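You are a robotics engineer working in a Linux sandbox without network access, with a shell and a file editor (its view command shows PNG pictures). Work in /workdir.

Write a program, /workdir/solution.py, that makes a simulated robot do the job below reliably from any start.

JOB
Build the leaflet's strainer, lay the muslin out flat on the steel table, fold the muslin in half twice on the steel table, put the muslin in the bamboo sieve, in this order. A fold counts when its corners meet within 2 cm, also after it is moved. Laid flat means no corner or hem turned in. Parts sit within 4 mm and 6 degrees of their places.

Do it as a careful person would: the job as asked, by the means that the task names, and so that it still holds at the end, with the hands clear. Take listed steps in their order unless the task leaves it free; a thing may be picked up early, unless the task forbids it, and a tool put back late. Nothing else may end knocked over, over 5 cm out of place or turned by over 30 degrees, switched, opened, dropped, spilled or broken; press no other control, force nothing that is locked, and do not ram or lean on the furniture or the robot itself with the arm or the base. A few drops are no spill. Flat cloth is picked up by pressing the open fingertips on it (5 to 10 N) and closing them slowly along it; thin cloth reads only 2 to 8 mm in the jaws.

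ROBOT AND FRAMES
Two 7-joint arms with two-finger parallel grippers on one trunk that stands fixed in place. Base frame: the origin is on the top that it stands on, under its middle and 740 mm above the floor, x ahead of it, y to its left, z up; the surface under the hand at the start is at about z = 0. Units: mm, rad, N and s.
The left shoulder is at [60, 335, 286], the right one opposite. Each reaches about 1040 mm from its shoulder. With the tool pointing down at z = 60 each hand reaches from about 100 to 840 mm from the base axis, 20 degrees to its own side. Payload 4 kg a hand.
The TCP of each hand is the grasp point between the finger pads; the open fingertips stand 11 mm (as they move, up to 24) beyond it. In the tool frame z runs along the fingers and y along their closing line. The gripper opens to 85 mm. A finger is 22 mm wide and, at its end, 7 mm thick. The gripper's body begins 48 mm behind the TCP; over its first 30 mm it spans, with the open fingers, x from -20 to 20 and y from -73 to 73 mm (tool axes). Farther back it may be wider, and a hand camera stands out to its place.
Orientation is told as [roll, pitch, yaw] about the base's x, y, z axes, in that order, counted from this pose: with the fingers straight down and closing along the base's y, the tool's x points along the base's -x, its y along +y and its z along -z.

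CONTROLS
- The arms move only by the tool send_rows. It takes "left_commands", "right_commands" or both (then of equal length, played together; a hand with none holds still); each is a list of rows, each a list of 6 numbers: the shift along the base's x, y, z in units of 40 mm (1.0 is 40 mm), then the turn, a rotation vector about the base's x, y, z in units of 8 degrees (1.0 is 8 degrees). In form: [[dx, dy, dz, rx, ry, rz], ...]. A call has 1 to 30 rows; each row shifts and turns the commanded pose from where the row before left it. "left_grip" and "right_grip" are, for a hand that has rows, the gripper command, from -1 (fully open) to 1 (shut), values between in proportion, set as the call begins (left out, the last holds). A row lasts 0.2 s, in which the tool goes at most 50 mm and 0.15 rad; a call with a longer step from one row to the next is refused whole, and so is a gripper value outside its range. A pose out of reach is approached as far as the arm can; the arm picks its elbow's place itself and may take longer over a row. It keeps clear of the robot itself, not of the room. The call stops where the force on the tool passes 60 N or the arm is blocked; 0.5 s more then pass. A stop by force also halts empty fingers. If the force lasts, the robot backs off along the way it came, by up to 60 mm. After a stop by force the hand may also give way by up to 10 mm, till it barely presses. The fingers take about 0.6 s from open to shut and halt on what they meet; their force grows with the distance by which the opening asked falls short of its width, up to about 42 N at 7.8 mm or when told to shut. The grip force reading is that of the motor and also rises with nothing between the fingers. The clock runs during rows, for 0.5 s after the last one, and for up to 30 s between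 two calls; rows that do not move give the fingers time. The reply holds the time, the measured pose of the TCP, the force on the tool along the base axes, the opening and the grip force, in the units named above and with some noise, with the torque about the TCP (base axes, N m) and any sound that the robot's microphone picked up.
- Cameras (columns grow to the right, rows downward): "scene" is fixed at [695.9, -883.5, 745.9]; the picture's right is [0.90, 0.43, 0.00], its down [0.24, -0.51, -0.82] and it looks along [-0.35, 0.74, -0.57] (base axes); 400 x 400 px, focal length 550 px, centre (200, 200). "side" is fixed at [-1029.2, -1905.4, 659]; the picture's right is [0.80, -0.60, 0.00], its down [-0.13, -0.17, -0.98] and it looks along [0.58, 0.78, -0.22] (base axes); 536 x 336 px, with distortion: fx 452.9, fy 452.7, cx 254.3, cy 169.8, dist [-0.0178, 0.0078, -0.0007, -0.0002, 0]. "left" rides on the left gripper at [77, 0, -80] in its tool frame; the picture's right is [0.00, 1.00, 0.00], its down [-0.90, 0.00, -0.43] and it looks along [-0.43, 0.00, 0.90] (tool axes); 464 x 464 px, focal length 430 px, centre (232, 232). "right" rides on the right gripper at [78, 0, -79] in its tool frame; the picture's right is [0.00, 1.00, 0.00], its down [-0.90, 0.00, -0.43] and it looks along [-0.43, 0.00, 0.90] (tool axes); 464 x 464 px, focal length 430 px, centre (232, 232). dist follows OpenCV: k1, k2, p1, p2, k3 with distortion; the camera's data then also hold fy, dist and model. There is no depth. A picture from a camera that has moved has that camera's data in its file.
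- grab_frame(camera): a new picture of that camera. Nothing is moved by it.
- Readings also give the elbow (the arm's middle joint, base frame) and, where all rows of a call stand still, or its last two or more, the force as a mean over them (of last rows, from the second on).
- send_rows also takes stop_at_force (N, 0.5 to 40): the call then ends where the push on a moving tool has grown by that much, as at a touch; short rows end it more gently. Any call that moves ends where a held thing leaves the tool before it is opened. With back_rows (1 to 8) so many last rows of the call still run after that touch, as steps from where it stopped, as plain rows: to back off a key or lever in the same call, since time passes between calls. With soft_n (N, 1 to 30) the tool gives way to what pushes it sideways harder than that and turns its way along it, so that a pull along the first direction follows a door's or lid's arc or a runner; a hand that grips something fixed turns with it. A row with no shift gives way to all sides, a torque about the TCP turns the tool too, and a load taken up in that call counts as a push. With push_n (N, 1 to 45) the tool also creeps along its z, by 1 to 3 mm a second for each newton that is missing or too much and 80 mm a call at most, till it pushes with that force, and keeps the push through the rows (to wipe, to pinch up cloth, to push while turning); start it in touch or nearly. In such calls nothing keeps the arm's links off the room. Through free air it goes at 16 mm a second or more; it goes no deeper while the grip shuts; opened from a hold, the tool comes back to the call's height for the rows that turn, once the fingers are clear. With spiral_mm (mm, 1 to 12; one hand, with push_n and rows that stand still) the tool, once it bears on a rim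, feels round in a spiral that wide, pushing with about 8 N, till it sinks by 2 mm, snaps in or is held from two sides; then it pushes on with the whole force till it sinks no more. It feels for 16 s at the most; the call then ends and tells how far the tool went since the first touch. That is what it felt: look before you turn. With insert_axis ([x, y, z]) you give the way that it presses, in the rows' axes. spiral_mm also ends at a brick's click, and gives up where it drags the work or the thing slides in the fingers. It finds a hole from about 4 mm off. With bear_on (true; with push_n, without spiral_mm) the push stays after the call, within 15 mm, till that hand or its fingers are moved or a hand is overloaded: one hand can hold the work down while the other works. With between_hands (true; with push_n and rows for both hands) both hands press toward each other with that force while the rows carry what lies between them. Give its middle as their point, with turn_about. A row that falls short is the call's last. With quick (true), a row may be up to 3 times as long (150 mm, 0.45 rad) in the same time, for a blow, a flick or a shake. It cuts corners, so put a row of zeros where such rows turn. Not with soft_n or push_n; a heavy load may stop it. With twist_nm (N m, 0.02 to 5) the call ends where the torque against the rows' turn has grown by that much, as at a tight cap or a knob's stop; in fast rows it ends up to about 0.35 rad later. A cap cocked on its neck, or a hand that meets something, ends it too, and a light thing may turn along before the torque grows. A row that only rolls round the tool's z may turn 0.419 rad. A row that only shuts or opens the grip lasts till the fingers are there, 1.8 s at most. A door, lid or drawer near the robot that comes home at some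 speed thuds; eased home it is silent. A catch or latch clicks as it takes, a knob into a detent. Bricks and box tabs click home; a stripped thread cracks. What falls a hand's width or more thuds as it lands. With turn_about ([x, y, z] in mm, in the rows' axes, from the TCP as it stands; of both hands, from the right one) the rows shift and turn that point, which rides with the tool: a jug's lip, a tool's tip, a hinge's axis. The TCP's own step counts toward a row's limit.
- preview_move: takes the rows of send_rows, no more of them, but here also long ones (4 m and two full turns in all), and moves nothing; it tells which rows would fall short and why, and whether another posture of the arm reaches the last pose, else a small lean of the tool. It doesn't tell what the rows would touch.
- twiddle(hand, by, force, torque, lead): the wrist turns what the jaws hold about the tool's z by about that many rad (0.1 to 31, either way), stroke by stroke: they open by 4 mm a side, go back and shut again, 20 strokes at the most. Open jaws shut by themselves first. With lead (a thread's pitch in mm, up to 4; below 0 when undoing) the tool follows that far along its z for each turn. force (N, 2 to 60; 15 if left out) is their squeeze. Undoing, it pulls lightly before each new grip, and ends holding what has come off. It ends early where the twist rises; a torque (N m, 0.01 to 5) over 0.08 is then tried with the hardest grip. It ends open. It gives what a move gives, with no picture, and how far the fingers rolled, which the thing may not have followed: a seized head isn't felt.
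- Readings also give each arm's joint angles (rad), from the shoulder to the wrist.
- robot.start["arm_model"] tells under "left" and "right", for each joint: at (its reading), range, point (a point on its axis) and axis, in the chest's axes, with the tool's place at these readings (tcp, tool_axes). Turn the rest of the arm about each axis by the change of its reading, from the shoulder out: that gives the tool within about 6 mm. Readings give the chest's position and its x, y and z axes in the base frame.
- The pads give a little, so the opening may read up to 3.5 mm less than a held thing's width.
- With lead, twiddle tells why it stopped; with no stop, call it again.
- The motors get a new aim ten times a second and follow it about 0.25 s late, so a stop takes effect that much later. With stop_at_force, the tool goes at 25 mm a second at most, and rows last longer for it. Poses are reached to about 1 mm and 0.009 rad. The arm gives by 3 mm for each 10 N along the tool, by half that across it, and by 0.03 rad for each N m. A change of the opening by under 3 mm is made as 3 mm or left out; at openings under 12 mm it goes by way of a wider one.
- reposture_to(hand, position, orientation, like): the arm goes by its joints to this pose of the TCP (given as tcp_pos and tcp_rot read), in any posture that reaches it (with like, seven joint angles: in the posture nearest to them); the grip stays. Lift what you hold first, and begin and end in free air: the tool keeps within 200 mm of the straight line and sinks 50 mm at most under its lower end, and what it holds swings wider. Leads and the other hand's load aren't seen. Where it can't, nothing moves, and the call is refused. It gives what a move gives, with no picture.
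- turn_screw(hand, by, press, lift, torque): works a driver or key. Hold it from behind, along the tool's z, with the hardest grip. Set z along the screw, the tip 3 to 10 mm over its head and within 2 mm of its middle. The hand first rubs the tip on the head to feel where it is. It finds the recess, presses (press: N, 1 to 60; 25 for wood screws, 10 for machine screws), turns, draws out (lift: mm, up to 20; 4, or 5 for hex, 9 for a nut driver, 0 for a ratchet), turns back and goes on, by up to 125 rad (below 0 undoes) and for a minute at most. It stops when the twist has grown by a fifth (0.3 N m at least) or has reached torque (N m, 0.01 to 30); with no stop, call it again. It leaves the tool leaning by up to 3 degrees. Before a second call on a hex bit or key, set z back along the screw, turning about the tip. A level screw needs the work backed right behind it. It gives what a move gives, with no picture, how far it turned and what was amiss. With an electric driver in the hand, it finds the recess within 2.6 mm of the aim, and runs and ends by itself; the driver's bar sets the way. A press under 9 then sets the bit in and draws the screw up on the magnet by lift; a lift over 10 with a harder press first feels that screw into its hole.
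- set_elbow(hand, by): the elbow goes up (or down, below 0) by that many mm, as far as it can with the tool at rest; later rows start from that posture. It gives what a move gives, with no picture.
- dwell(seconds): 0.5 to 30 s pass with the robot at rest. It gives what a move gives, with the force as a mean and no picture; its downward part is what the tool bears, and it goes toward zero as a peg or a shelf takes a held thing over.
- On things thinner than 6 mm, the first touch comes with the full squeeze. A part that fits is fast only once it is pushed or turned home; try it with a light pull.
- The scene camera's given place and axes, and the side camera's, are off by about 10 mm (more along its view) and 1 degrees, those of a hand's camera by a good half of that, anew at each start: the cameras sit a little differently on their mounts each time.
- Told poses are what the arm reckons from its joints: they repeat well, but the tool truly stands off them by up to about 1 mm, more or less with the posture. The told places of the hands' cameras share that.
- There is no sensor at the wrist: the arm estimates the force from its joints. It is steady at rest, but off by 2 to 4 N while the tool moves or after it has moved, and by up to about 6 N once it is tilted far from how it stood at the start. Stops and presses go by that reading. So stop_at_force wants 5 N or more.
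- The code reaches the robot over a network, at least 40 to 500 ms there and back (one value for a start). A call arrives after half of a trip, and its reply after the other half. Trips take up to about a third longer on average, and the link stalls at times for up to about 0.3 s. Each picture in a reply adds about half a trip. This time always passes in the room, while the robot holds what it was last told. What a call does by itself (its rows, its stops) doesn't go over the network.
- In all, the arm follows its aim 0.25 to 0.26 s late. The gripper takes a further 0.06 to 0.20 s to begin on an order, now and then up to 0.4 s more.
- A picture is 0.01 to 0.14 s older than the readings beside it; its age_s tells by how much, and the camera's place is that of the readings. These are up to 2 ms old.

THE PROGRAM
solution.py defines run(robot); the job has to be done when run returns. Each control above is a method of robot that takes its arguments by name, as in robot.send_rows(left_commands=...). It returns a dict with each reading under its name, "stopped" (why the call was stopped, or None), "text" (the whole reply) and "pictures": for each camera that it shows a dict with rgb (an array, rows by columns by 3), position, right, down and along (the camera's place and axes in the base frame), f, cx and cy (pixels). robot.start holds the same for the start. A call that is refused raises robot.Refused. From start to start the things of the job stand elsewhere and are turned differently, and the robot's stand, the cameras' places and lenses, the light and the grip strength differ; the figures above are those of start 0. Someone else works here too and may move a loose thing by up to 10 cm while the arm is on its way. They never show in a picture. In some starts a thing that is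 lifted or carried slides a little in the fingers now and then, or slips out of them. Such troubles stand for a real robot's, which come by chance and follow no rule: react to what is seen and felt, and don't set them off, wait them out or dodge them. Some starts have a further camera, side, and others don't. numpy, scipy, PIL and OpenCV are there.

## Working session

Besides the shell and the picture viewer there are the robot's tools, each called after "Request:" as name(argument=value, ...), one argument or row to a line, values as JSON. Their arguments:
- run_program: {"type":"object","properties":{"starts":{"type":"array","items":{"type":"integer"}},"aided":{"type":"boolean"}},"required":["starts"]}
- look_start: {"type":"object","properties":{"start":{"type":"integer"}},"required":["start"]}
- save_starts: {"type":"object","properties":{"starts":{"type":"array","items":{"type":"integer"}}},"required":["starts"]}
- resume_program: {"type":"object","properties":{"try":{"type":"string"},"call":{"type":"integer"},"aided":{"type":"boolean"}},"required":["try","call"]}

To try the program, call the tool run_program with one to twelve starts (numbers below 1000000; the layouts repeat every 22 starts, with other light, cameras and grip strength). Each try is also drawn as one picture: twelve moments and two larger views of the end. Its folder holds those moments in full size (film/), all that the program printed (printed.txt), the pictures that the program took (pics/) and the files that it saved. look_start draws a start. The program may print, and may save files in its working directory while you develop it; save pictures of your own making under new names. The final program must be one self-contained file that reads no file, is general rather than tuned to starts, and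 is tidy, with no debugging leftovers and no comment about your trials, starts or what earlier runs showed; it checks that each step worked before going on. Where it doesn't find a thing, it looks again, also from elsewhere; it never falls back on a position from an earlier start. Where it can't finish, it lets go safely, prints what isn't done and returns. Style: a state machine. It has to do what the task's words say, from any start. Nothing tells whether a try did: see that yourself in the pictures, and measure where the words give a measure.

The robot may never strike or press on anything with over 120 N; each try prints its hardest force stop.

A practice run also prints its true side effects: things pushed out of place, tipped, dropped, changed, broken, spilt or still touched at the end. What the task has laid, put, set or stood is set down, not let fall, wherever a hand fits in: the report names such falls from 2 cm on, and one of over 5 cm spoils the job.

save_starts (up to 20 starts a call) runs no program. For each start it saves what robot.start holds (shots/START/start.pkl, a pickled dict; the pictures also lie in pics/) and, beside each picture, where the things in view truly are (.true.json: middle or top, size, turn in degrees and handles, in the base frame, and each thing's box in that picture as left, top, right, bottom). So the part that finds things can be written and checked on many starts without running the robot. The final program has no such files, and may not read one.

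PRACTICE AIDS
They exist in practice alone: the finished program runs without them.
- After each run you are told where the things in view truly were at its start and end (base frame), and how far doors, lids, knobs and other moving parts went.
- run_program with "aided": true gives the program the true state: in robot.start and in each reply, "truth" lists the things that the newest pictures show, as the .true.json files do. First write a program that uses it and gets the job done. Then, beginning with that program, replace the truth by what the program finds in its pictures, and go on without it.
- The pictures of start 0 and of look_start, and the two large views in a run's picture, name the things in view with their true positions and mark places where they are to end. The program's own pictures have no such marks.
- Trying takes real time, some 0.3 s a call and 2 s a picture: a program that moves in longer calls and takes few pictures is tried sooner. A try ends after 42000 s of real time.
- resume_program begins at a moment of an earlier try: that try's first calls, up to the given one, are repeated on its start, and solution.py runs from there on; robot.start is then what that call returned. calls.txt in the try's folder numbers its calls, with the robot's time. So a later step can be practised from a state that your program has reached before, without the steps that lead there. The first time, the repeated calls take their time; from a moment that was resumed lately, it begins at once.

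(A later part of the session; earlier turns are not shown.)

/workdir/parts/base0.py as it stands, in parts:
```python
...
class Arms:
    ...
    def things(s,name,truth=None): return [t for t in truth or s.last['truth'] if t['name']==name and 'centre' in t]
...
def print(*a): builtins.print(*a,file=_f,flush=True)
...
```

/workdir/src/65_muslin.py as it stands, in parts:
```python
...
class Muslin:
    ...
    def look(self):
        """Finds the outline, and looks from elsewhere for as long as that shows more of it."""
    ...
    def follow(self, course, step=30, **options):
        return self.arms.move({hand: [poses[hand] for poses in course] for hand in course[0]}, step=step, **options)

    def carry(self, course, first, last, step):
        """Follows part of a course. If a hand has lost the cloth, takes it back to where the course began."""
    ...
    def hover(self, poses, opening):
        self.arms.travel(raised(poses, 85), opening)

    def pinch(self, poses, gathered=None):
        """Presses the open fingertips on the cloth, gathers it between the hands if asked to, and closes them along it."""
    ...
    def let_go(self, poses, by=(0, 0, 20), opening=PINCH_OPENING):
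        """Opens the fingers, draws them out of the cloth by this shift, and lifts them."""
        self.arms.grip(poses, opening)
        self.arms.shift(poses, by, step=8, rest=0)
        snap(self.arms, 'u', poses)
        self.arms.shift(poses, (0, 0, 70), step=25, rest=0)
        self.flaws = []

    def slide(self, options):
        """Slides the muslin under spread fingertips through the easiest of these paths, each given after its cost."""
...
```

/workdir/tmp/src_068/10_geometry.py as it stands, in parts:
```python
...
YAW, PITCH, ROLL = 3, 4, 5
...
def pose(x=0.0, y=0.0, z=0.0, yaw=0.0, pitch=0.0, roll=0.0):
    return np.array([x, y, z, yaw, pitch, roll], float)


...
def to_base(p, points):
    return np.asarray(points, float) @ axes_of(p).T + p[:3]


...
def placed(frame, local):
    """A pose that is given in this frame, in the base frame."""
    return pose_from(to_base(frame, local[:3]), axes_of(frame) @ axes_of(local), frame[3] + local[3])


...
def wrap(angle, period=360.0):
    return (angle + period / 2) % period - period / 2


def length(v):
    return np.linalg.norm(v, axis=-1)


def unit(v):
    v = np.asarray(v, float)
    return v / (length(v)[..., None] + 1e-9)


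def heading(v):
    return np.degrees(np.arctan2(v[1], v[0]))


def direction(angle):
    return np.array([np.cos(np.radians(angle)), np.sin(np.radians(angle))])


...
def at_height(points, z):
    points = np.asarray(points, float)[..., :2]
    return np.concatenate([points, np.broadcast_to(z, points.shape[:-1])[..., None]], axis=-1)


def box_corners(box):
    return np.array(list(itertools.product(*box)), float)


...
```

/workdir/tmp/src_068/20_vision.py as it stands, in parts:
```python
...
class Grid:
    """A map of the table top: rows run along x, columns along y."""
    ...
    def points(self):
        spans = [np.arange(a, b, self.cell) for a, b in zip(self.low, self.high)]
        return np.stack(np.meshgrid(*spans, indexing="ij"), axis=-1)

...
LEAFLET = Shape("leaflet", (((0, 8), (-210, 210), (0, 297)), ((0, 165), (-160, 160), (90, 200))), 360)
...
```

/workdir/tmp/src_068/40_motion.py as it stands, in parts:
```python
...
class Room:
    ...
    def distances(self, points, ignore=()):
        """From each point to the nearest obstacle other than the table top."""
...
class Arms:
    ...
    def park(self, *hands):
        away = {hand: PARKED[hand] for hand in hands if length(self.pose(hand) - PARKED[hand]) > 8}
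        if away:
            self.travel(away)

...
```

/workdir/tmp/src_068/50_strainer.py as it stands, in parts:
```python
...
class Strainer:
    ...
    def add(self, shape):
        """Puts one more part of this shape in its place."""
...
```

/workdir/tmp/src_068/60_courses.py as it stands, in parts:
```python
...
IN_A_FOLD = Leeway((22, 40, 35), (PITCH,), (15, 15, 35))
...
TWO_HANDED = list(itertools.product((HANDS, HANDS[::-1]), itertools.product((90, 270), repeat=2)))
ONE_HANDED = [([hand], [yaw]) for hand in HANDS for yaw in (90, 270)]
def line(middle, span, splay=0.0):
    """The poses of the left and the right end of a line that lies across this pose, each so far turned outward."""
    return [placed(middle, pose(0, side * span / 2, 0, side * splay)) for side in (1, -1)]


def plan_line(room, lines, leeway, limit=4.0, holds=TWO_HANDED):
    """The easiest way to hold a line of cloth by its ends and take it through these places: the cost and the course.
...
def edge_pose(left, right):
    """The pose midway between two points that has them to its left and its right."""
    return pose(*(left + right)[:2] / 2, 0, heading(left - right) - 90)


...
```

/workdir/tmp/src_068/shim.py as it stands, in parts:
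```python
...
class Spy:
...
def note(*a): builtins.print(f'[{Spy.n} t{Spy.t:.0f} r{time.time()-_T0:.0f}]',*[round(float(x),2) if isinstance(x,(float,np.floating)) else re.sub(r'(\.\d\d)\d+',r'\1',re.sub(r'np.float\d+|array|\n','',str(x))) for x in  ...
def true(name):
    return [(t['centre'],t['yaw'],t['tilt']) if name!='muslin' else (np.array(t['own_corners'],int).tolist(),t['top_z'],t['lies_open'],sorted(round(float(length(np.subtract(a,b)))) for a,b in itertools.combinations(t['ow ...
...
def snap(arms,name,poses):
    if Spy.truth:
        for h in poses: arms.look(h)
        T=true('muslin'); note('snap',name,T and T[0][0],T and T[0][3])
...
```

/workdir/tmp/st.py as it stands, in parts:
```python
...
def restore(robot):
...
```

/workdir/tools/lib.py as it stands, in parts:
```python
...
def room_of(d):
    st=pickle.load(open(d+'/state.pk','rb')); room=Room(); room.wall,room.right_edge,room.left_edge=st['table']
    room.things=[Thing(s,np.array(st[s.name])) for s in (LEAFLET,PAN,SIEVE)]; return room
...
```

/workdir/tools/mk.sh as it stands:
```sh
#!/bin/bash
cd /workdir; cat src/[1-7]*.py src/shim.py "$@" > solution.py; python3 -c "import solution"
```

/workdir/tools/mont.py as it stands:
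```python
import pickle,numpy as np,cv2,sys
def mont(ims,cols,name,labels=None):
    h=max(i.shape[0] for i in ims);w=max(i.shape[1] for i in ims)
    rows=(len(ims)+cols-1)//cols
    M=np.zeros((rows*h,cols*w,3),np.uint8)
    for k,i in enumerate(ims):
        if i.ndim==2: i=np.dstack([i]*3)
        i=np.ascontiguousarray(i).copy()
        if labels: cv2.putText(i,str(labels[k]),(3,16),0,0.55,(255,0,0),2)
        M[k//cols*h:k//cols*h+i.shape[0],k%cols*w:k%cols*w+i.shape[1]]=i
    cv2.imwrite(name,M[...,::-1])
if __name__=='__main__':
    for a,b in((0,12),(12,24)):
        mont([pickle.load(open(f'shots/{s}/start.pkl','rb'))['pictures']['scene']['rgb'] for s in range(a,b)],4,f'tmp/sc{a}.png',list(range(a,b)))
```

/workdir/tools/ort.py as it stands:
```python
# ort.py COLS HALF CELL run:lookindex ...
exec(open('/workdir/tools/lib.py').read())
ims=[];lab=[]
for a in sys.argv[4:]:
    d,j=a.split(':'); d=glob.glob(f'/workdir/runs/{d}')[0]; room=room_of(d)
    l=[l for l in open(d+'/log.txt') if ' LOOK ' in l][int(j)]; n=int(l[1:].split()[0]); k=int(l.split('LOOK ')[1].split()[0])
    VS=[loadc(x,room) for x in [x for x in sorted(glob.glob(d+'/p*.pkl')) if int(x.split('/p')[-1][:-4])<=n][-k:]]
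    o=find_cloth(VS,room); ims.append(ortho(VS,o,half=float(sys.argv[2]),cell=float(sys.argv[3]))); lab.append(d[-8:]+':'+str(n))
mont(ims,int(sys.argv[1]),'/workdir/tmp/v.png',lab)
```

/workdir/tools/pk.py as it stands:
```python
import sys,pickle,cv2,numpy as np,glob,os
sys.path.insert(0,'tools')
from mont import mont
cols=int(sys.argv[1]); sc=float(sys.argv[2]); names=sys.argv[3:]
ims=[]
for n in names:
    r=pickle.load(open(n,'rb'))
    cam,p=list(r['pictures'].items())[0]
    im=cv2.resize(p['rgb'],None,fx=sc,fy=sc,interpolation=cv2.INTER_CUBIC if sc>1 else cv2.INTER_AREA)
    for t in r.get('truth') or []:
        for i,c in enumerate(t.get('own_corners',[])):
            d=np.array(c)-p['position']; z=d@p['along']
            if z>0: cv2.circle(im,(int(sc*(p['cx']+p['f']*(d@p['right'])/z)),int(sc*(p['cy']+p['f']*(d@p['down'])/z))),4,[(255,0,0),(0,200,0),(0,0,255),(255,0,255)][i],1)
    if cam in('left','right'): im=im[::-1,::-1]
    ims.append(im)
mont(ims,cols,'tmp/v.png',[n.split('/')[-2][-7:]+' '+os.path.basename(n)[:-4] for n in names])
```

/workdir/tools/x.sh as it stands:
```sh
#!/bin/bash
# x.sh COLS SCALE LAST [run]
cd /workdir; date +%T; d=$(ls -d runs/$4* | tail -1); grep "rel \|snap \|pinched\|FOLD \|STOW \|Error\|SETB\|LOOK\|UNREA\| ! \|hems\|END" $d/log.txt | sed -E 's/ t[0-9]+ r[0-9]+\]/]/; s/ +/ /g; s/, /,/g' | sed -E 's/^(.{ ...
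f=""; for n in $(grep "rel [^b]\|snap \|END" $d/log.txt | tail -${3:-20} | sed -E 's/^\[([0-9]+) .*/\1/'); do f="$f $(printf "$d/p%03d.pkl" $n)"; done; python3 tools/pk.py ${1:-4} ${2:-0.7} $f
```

View /workdir/tmp/v.png

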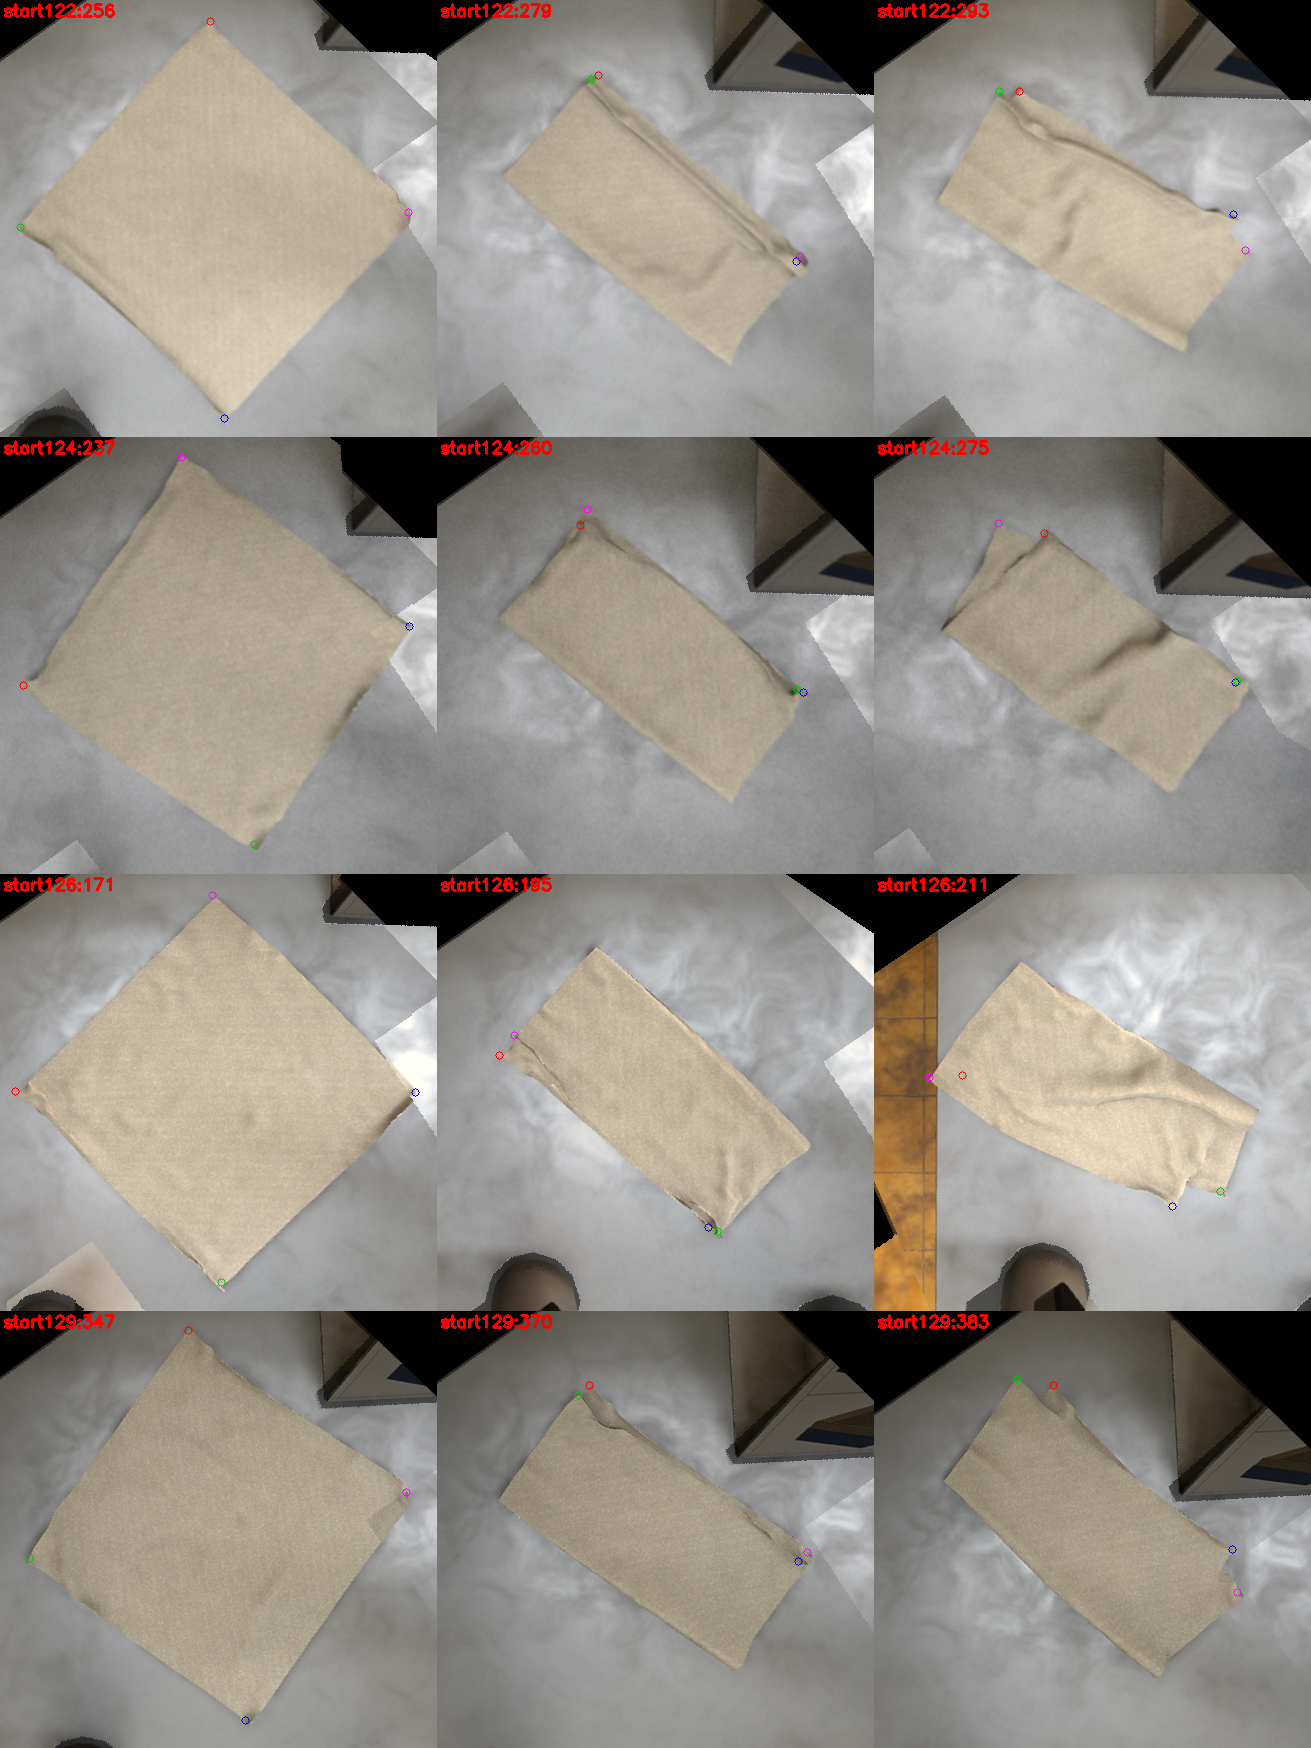

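```bash
cd /workdir; cat > tmp/tent.py <<'E'
DRAPING = ((-125, 175, 0), (-40, 95, 0), (35, 30, 25), (70, 8, 40))
def tent(M, inset=20, opening=None, turn_to=None):
    arms, stack, options = M.arms, M.stack, []
    for k in (range(4) if not M.folds else (1, 3)):
        a, b, c, d = corners = np.roll(M.outline.corners, -k, axis=0)
        start, span = edge_pose((a + d) / 2, (b + c) / 2), length(a + d - b - c) / 2 - 2 * inset
        lane = start.copy()
        stations = [start, start + pose(z=40), start + pose(z=175)] + [placed(lane, pose(ahead, 0, z, 0, tilt)) for ahead, z, tilt in DRAPING]
        cost, course = plan_line(M.room, [line(p, span) for p in stations], IN_A_FOLD, 2.5)
        options.append((cost + 1.5 * (not M.folds and unit(a - d) @ M.laid_towards < 0.7), course, corners, direction(start[YAW])))
    _, course, corners, way = min(options, key=lambda o: o[0])
    note('FOLD', M.folds, [o[0] for o in options], [p[3:] for p in course[0].values()], [p[3:] for p in course[-1].values()], way)
    M.hover(course[0], opening or stack.opening)
    M.pinch(course[0]); snap(arms, 'p', ['left'])
    M.carry(course, 1, 3, 20); snap(arms, 'h', ['left'])
    M.carry(course, 3, 5, 18); snap(arms, 'd', ['left'])
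    M.follow(course[5:], 15, despite_slips=True); snap(arms, 'e', ['left'])
    M.open_sides = M.open_sides + [-way]
    M.let_go(course[0], (*20 * way, 24), 20)
E
cat > tmp/r.py <<'E'
def run(robot):
  try:
    job=restore(Spy(robot)); M=job.muslin; M.look(); C=np.array(true('muslin')[0][0])[:,:2]; M.laid_towards=unit(C[0]+C[3]-C[1]-C[2])
    tent(M); M.look(); tent(M); M.look()
  except Exception as e: note(traceback.format_exc()); print('EXC',e)
E
tools/mk.sh tmp/st.py tmp/tent.py tmp/r.py
```

```text
(no output)
```

Request:
resume_program(
  try="049_start103",
  call=145,
  aided=true,
)

```text
start 103: the program ran to its end; ended at 416 s after 22 calls; force stops 0; side effects: none; picture: runs/070_start103/film.png
truly, at the start (base frame, mm): sieve batten middle [442.0, 260.0, 13.0], turned -86.0 degrees; sieve batten middle [590.0, 158.0, 13.0], turned -50.0 degrees; bamboo sieve middle [269.0, 189.0, 21.0], turned 75.0 degrees; muslin middle [382.0, -80.0, 14.0], its own corners [[494.0, -103.0, 1.0], [461.0, -7.0, 1.0], [313.0, -92.0, 1.0], [300.0, -174.0, 1.0]], 26% lying open; steel table top [320.0, -54.0, 0.0], turned 90.0 degrees; bamboo sieve top [269.0, 189.0, 4.0], turned -105.0 degrees; light switch rocker middle [734.0, 150.0, 453.0], turned to 7.0 degrees (shut -7.0, open 7.0); strainer leaflet middle [610.0, -188.0, 133.0], turned -90.0 degrees; blue syrup pan middle [340.0, -370.0, 38.0], turned 0.0 degrees
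truly, at the end (base frame, mm): sieve batten middle [342.0, -316.0, 79.0], turned 0.0 degrees; bamboo sieve middle [340.0, -371.0, 104.0], turned 90.0 degrees; muslin middle [327.0, 121.0, 3.0], its own corners [[380.0, 280.0, 17.0], [386.0, 277.0, 10.0], [171.0, 58.0, 12.0], [172.0, 59.0, 13.0]], 49% lying open; steel table top [320.0, -54.0, 0.0], turned 90.0 degrees; bamboo sieve top [340.0, -371.0, 87.0], turned 180.0 degrees; light switch rocker middle [734.0, 150.0, 453.0], turned to 7.0 degrees (shut -7.0, open 7.0); strainer leaflet middle [610.0, -188.0, 133.0], turned -90.0 degrees
truly, parts that move: light switch rocker turns from -7 (shut) to 7 (open) degrees: 7 at the start, 7 to 7 on the way, 7 at the end
EXC 'NoneType' object is not subscriptable
```

```bash
cd /workdir; tools/x.sh 5 0.55 10; cp tmp/v.png tmp/v1.png; python3 tools/ort.py 3 240 1.1 '070*:0' '070*:1' '070*:2'; python3 -c "
import cv2,numpy as np
a,b=cv2.imread('tmp/v1.png'),cv2.imread('tmp/v.png'); b=cv2.resize(b,(a.shape[1],b.shape[0]*a.shape[1]//b.shape[1])); cv2.imwrite('tmp/v.png',np.vstack([a,b]))"
```

```text
03:51:28
[3] LOOK 2 0.95 [308.9 310.2 313.2 300.5] [10.3 6.5 10.2 5.7] [326.7 125.7] [([[321,340,10],[536,131,1],[324,-86,1],[112,123,1]],13.0,0.96,[298,300,301,303,424,426])]
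[3] FOLD 0 [(inf),(inf),(0.71),(inf)] [([226.7,30. ,0. ]),([226.7,6. ,0. ])] [([226.7,30. ,-34. ]),([226.7,6. ,-40. ])] [ 0.7 -0.7]
[7] pinched [4.8,1.9]
[8] snap p [[334,332,10],[533,143,2],[323,-79,1],[125,114,1]] [275,277,302,306,409,411]
[10] snap h [[412,240,30],[429,232,32],[214,14,32],[222,14,38]] [10,19,295,300,301,306]
[12] snap d [[365,295,16],[376,287,7],[160,93,7],[163,94,7]] [3,16,285,287,288,290]
[14] snap e [[381,280,17],[387,277,10],[171,57,12],[172,59,12]] [2,10,304,306,306,308]
[18] snap u [[380,280,17],[386,277,10],[171,58,12],[172,59,13]] [2,10,304,305,305,307]
[22] LOOK 2 0.47 [313.2 155.4 310.2 148.3] [ 1.5 4.8 10.5 2.8] [328.3 120.6] [([[380,280,17],[386,277,10],[171,58,12],[172,59,13]],19.0,0.49,[2,10,304,305,305,307])]
[22] Traceback (most recent call last): File "solution.py",line 2096,in run tent(M); M.look(); tent(...[o[0] for o in options],[p[3:] for p in course[0].values()],[p[3:] for p in course[-1].values()],way) ~~~~~~^^^TypeError: 'NoneType' object is not subscriptableTraceback (most recent call last):
  File "/workdir/tools/ort.py", line 6, in <module>
    l=[l for l in open(d+'/log.txt') if ' LOOK ' in l][int(j)]; n=int(l[1:].split()[0]); k=int(l.split('LOOK ')[1].split()[0])
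      ~~~~~~~~~~~~~~~~~~~~~~~~~~~~~~~~~~~~~~~~~~~~~~~~^^^^^^^^
IndexError: list index out of range
```

View /workdir/tmp/v.png

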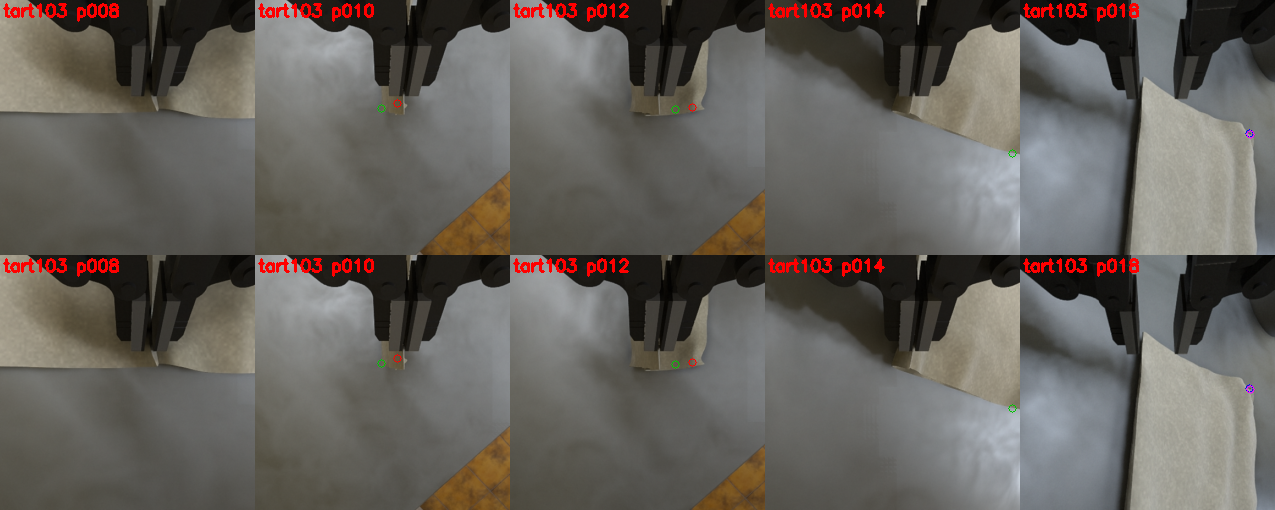

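```bash
cd /workdir; python3 tools/st.py 049_start103:145 070_start103:167; cat > tmp/tent.py <<'E'
DRAPING = ((-125, 175, 0), (-40, 95, 0), (35, 30, 25), (70, 8, 40))
def tent(M, inset=20, opening=None, one=False):
    arms, stack, options = M.arms, M.stack, []
    for k in (range(4) if not M.folds else (1, 3)):
      for turn in (0,) if one or not M.folds else (0, 45, -45):
        a, b, c, d = corners = np.roll(M.outline.corners, -k, axis=0)
        start, span = edge_pose((a + d) / 2, (b + c) / 2), length(a + d - b - c) / 2 - 2 * inset
        lane = start + pose(yaw=turn)
        stations = [start, start + pose(z=40), start + pose(z=175)] + [placed(lane, pose(ahead, 0, z, 0, tilt)) for ahead, z, tilt in DRAPING]
        cost, course = plan_line(M.room, [[p] if one else line(p, span) for p in stations], IN_A_FOLD, 4, ONE_HANDED if one else TWO_HANDED)
        options.append((cost + 1.5 * (not M.folds and unit(a - d) @ M.laid_towards < 0.7), course, corners, direction(lane[YAW])))
    _, course, corners, way = min(options, key=lambda o: o[0])
    note('FOLD', M.folds, [o[0] for o in options], [p[3:] for p in course[0].values()], [p[3:] for p in course[-1].values()], way)
    h = list(course[0])[:1]
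    M.hover(course[0], opening or stack.opening)
    M.pinch(course[0]); snap(arms, 'p', h)
    M.carry(course, 1, 3, 20); snap(arms, 'h', h)
    M.carry(course, 3, 5, 18); snap(arms, 'd', h)
    M.follow(course[5:], 15, despite_slips=True); snap(arms, 'e', h)
    M.open_sides = M.open_sides + [-way]
    M.let_go(course[0], (*20 * way, 24), 20)
E
cat > tmp/r.py <<'E'
def run(robot):
  try:
    job=restore(Spy(robot)); M=job.muslin; M.look(); C=np.array(true('muslin')[0][0])[:,:2]; M.open_sides=[unit(C.mean(axis=0)-M.place)]
    job.arms.park('right'); tent(M,one=True); M.look()
  except Exception as e: note(traceback.format_exc()); print('EXC',e)
E
cat > tools/xo.sh <<'E'
#!/bin/bash
# xo.sh COLS SCALE LAST : snaps + the looks of the last run
cd /workdir; tools/x.sh $1 $2 $3; cp tmp/v.png tmp/v1.png; d=$(ls runs | tail -1); n=$(grep -c ' LOOK ' runs/$d/log.txt)
python3 tools/ort.py 4 180 1.1 $(for i in $(seq 0 $((n-1))); do echo $d:$i; done | tail -4); python3 -c "
import cv2,numpy as np
a,b=cv2.imread('tmp/v1.png'),cv2.imread('tmp/v.png'); w=max(a.shape[1],b.shape[1]); cv2.imwrite('tmp/v.png',np.vstack([np.pad(x,((0,0),(0,w-x.shape[1]),(0,0))) for x in (a,b)]))"
E
chmod +x tools/xo.sh; tools/mk.sh tmp/st.py tmp/tent.py tmp/r.py
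```

```text
(no output)
```

Request:
resume_program(
  try="070_start103",
  call=167,
  aided=true,
)

```text
start 103: the program ran to its end; ended at 468 s after 23 calls; force stops 0; side effects: none; picture: runs/071_start103/film.png
truly, at the start (base frame, mm): sieve batten middle [442.0, 260.0, 13.0], turned -86.0 degrees; sieve batten middle [590.0, 158.0, 13.0], turned -50.0 degrees; bamboo sieve middle [269.0, 189.0, 21.0], turned 75.0 degrees; muslin middle [382.0, -80.0, 14.0], its own corners [[494.0, -103.0, 1.0], [461.0, -7.0, 1.0], [313.0, -92.0, 1.0], [300.0, -174.0, 1.0]], 26% lying open; steel table top [320.0, -54.0, 0.0], turned 90.0 degrees; bamboo sieve top [269.0, 189.0, 4.0], turned -105.0 degrees; light switch rocker middle [734.0, 150.0, 453.0], turned to 7.0 degrees (shut -7.0, open 7.0); strainer leaflet middle [610.0, -188.0, 133.0], turned -90.0 degrees; blue syrup pan middle [340.0, -370.0, 38.0], turned 0.0 degrees
truly, at the end (base frame, mm): sieve batten middle [341.0, -426.0, 79.0], turned 0.0 degrees; sieve batten middle [342.0, -316.0, 79.0], turned 0.0 degrees; bamboo sieve middle [340.0, -371.0, 104.0], turned 90.0 degrees; muslin middle [325.0, 118.0, 8.0], its own corners [[323.0, 226.0, 9.0], [336.0, 220.0, 7.0], [316.0, 218.0, 1.0], [335.0, 186.0, 1.0]], 25% lying open; steel table top [320.0, -54.0, 0.0], turned 90.0 degrees; bamboo sieve top [340.0, -371.0, 87.0], turned 180.0 degrees; light switch rocker middle [734.0, 150.0, 453.0], turned to 7.0 degrees (shut -7.0, open 7.0); strainer leaflet middle [610.0, -188.0, 133.0], turned -90.0 degrees
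truly, parts that move: light switch rocker turns from -7 (shut) to 7 (open) degrees: 7 at the start, 7 to 7 on the way, 7 at the end
```

```bash
cd /workdir; tools/xo.sh 5 0.55 10
```

```text
03:58:51
[3] LOOK 2 0.47 [313.2 155.2 310.6 149.1] [ 1.7 3.9 10.7 4.1] [328.4 120.6] [([[380,280,17],[386,277,10],[171,58,12],[172,59,13]],19.0,0.49,[2,10,304,305,305,307])]
[5] ! reposture_to []
[5] FOLD 1 [(0.01),(0.01)] [([135.7,-6. ,0. ])] [([135.7,-6. ,-40. ])] [-0.7 -0.7]
[9] pinched [3.6]
[10] snap p [[378,265,16],[384,262,10],[186,64,12],[187,66,13]] [2,9,276,278,278,280]
[12] snap h [[274,176,38],[276,165,27],[262,137,29],[265,139,35]] [7,16,29,31,38,42]
[14] snap d [[340,240,12],[342,232,4],[319,203,1],[352,195,4]] [11,34,37,38,44,47]
[16] snap e [[323,225,8],[335,219,7],[316,218,1],[335,186,1]] [12,13,20,34,37,41]
[19] snap u [[323,226,9],[336,220,7],[316,218,1],[335,186,1]] [13,14,21,35,37,43]
[23] LOOK 2 0.24 [148.7 154.6 160.3 154.5] [ 2.9 1.6 10.1 2.6] [324.9 119.9] [([[323,226,9],[336,220,7],[316,218,1],[335,186,1]],29.0,0.25,[13,14,21,35,37,43])]
```

View /workdir/tmp/v.png

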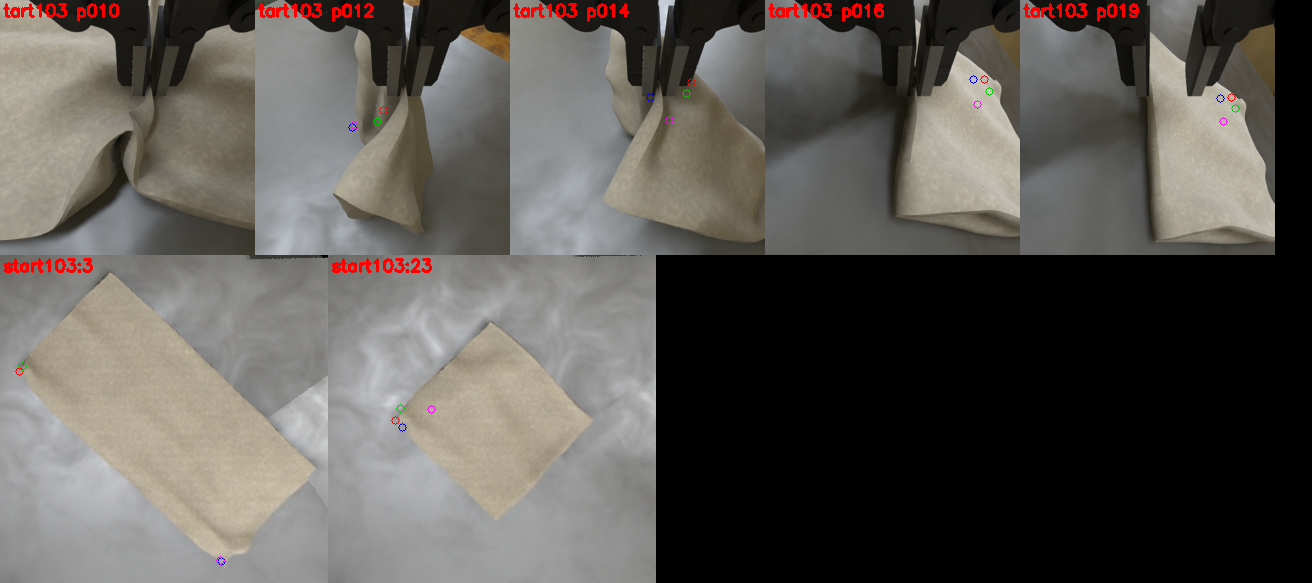

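```bash
cd /workdir; python3 tools/ort.py 5 235 1.3 '069*118:2' '069*118:3' '069*118:5' '069*118:6' '069*118:9' '069*120:2' '069*120:4' '069*120:7' '069*120:8' '069*120:11' '069*121:3' '069*121:5' '069*121:8' '069*121:9' '069*121:12' '069*125:2' '069*125:4' '069*125:7' '069*128:6' '069*128:10'
```

```text
(no output)
```

View /workdir/tmp/v.png

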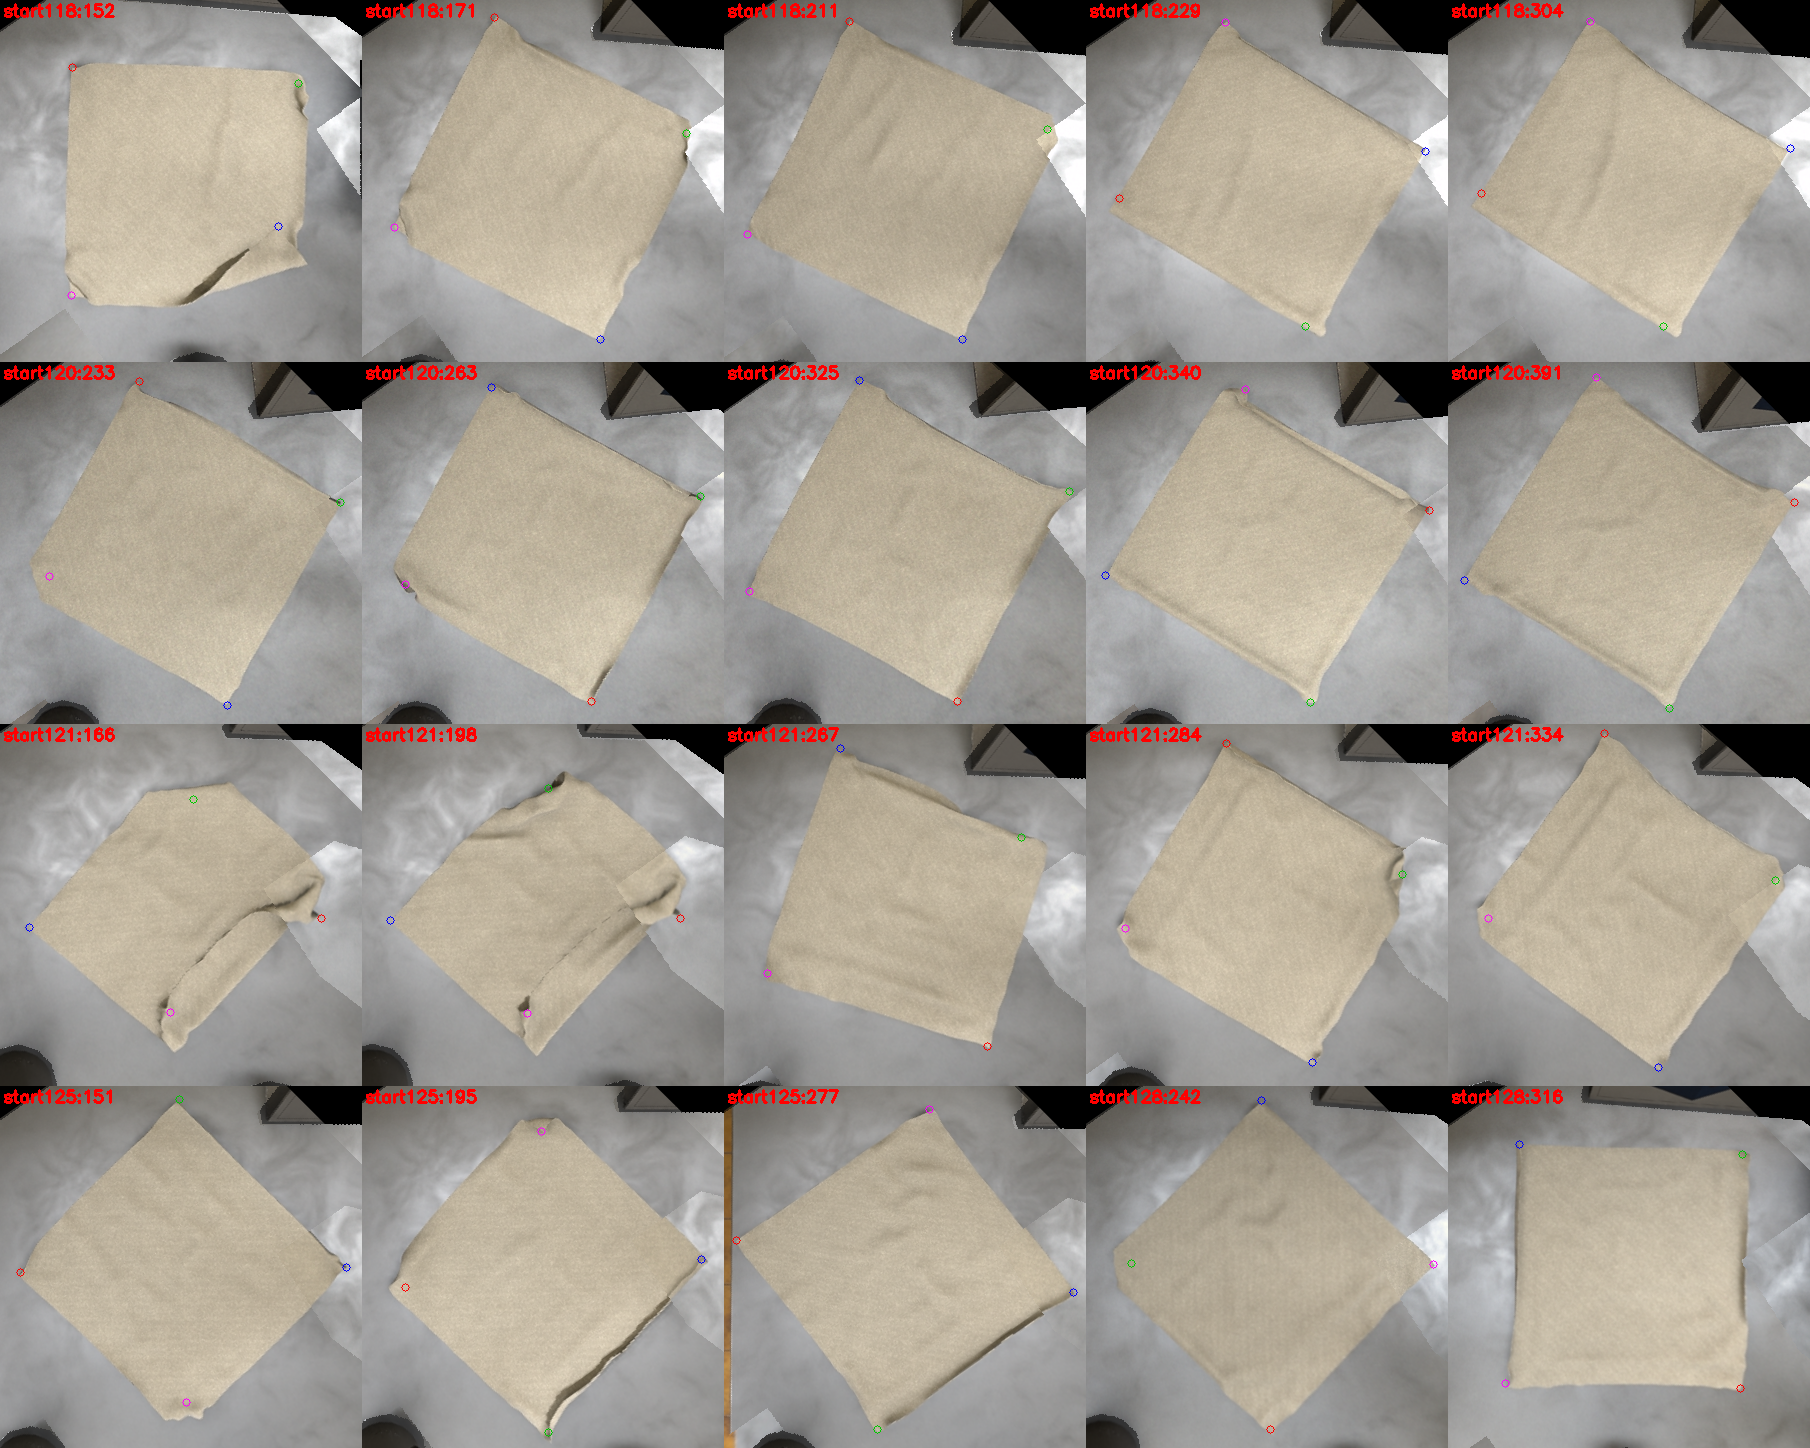

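```bash
cd /workdir; python3 - <<'E'
exec(open('/workdir/tools/lib.py').read())
print(LEAFLET.boxes)
seen=set()
for d in sorted(glob.glob('runs/*/state.pk')):
    d=d[:-9]; s=int(d.split('start')[1])%22
    if s in seen: continue
    try: room=room_of(d)
    except Exception: continue
    seen.add(s); L=room.things[0]
    P=np.vstack([to_base(L.pose,box_corners(b)) for b in L.shape.boxes]); P=P[P[:,2]<20]; c=P[(P[:,1]-P[:,0]).argmax()]
    G=Grid((200,0),(520,room.left_edge-180),5).points.reshape(-1,2); f=room.distances(at_height(G,5))
    print(s,round(room.wall),round(room.left_edge),c[:2].round(),G[f.argmax()],round(f.max()))
E
python3 tools/st.py 049_start103:145 070_start103:167 069_start118:229
cat > tmp/wipe.py <<'E'
def wipes(room, corners, out=40):
    way = corners[2:].mean(axis=0) - corners[:2].mean(axis=0)
    start, turn = pose(*corners.mean(axis=0), 0, heading(way)), wrap(-90 - heading(way))
    G = Grid((200, 0), (480, room.left_edge - 195), 10).points.reshape(-1, 2)
    hub = G[(np.minimum(room.distances(at_height(G, 5)), 245) - length(G - [370, room.left_edge - 240]) / 20).argmax()]
    turned = pose(*hub, 0, start[YAW] + turn)
    goal = pose(hub[0], room.left_edge + out - length(way) / 2, 0, turned[YAW])
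    yield 0, [start, pose(*hub, 0, start[YAW]), turned, goal, goal - pose(y=out + 40)]
E
cat > tmp/r.py <<'E'
def run(robot):
  try:
    job=restore(Spy(robot)); M=job.muslin; M.look()
    for pair in ([0,1],[2,3]):
        C=np.array(true('muslin')[0][0])[:,:2]
        corners=min((np.roll(M.outline.corners,k,axis=0) for k in range(4)),key=lambda c:length(c[:2].mean(axis=0)-C[pair].mean(axis=0)))
        M.slide(wipes(M.room,corners)); M.look()
  except Exception as e: note(traceback.format_exc()); print('EXC',e)
E
tools/mk.sh tmp/st.py tmp/tent.py tmp/wipe.py tmp/r.py
```

```text
(((0, 8), (-210, 210), (0, 297)), ((0, 165), (-160, 160), (90, 200)))
1 680 499 [460. 178.] [255.  30.] 195
11 731 451 [514.  49.] [355.   0.] 154
16 728 451 [523.  19.] [340.   0.] 179
9 734 403 [535. 100.] [200.   0.] 117
0 728 403 [534.  42.] [345. 215.] 256
14 728 451 [494.  34.] [370. 270.] 266
20 680 400 [432.  94.] [230. 140.] 205
10 728 451 [484.  81.] [515. 270.] 165
12 731 451 [511.  37.] [375. 270.] 270
13 731 448 [534.  60.] [370. 265.] 263
15 728 400 [515.  22.] [345. 215.] 257
2 728 400 [516.  39.] [335. 210.] 249
3 725 397 [489.  88.] [265. 140.] 230
4 728 448 [489.  76.] [340. 265.] 237
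5 731 451 [487.  82.] [340. 270.] 236
6 731 451 [513.  73.] [515. 270.] 165
7 731 451 [502. 118.] [270. 140.] 233
8 728 448 [528.  96.] [280. 130.] 247
17 731 451 [484.  33.] [370. 270.] 263
18 728 400 [519.  51.] [285. 135.] 248
19 731 448 [480.  64.] [345. 265.] 242
21 731 448 [519. 109.] [275. 130.] 242
```

Request:
resume_program(
  try="069_start118",
  call=229,
  aided=true,
)

```text
start 118: the program ran to its end; ended at 559 s after 32 calls; force stops 0; side effects: none; picture: runs/072_start118/film.png
truly, at the start (base frame, mm): sieve batten middle [455.0, 307.0, 13.0], turned -90.0 degrees; sieve batten middle [605.0, 271.0, 13.0], turned -72.0 degrees; bamboo sieve middle [269.0, 246.0, 21.0], turned 28.0 degrees; muslin middle [327.0, -68.0, 15.0], its own corners [[445.0, -82.0, 1.0], [393.0, -8.0, 1.0], [276.0, -82.0, 4.0], [253.0, -160.0, 1.0]], 24% lying open; steel table top [320.0, -4.0, 0.0], turned 90.0 degrees; bamboo sieve top [269.0, 246.0, 4.0], turned -152.0 degrees; strainer leaflet middle [608.0, -121.0, 133.0], turned -95.0 degrees; light switch rocker middle [734.0, 200.0, 453.0], turned to 7.0 degrees (shut -7.0, open 7.0); blue syrup pan middle [340.0, -320.0, 38.0], turned 0.0 degrees
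truly, at the end (base frame, mm): sieve batten middle [340.0, -375.0, 79.0], turned 0.0 degrees; sieve batten middle [340.0, -265.0, 79.0], turned 0.0 degrees; bamboo sieve middle [340.0, -321.0, 104.0], turned 1.0 degrees; muslin middle [280.0, 274.0, 2.0], its own corners [[118.0, 126.0, 1.0], [415.0, 130.0, 12.0], [440.0, 412.0, 11.0], [139.0, 435.0, 2.0]], 93% lying open; steel table top [320.0, -4.0, 0.0], turned 90.0 degrees; bamboo sieve top [340.0, -321.0, 87.0], turned -179.0 degrees; strainer leaflet middle [608.0, -121.0, 133.0], turned -95.0 degrees
truly, parts that move: light switch rocker turns from -7 (shut) to 7 (open) degrees: 7 at the start, 7 to 7 on the way, 7 at the end
```

```bash
cd /workdir; tools/x.sh 5 0.55 10; python3 tools/ort.py 3 240 1.1 '072*:0' '072*:1' '072*:2'
```

```text
04:16:37
[3] LOOK 2 0.87 [310.7 275. 307.7 278.7] [0.3 1.1 1. 1.1] [347. 177.9] [([[324,370,1],[158,127,6],[385,-28,11],[553,231,5]],14.0,0.88,[268,275,294,309,403,408])]
[12] snap s [[422,444,1],[132,411,13],[131,125,11],[438,136,5]] [286,292,307,308,411,432]
[18] LOOK 4 0.92 [311.5 294.3 304.6 295.7] [0.9 0.4 2.8 8.8] [278.7 282.8] [([[422,444,1],[132,411,13],[131,125,11],[438,136,5]],13.0,0.92,[286,292,307,308,411,432])]
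[28] snap s [[118,126,1],[415,130,12],[440,412,11],[139,435,2]] [283,297,302,310,411,431]
[32] LOOK 2 0.92 [313.2 299.2 306.3 291.6] [ 0.4 17.6 0.2 1.2] [279.5 272.3] [([[118,126,1],[415,130,12],[440,412,11],[139,435,2]],12.0,0.93,[283,297,302,310,411,431])]
```

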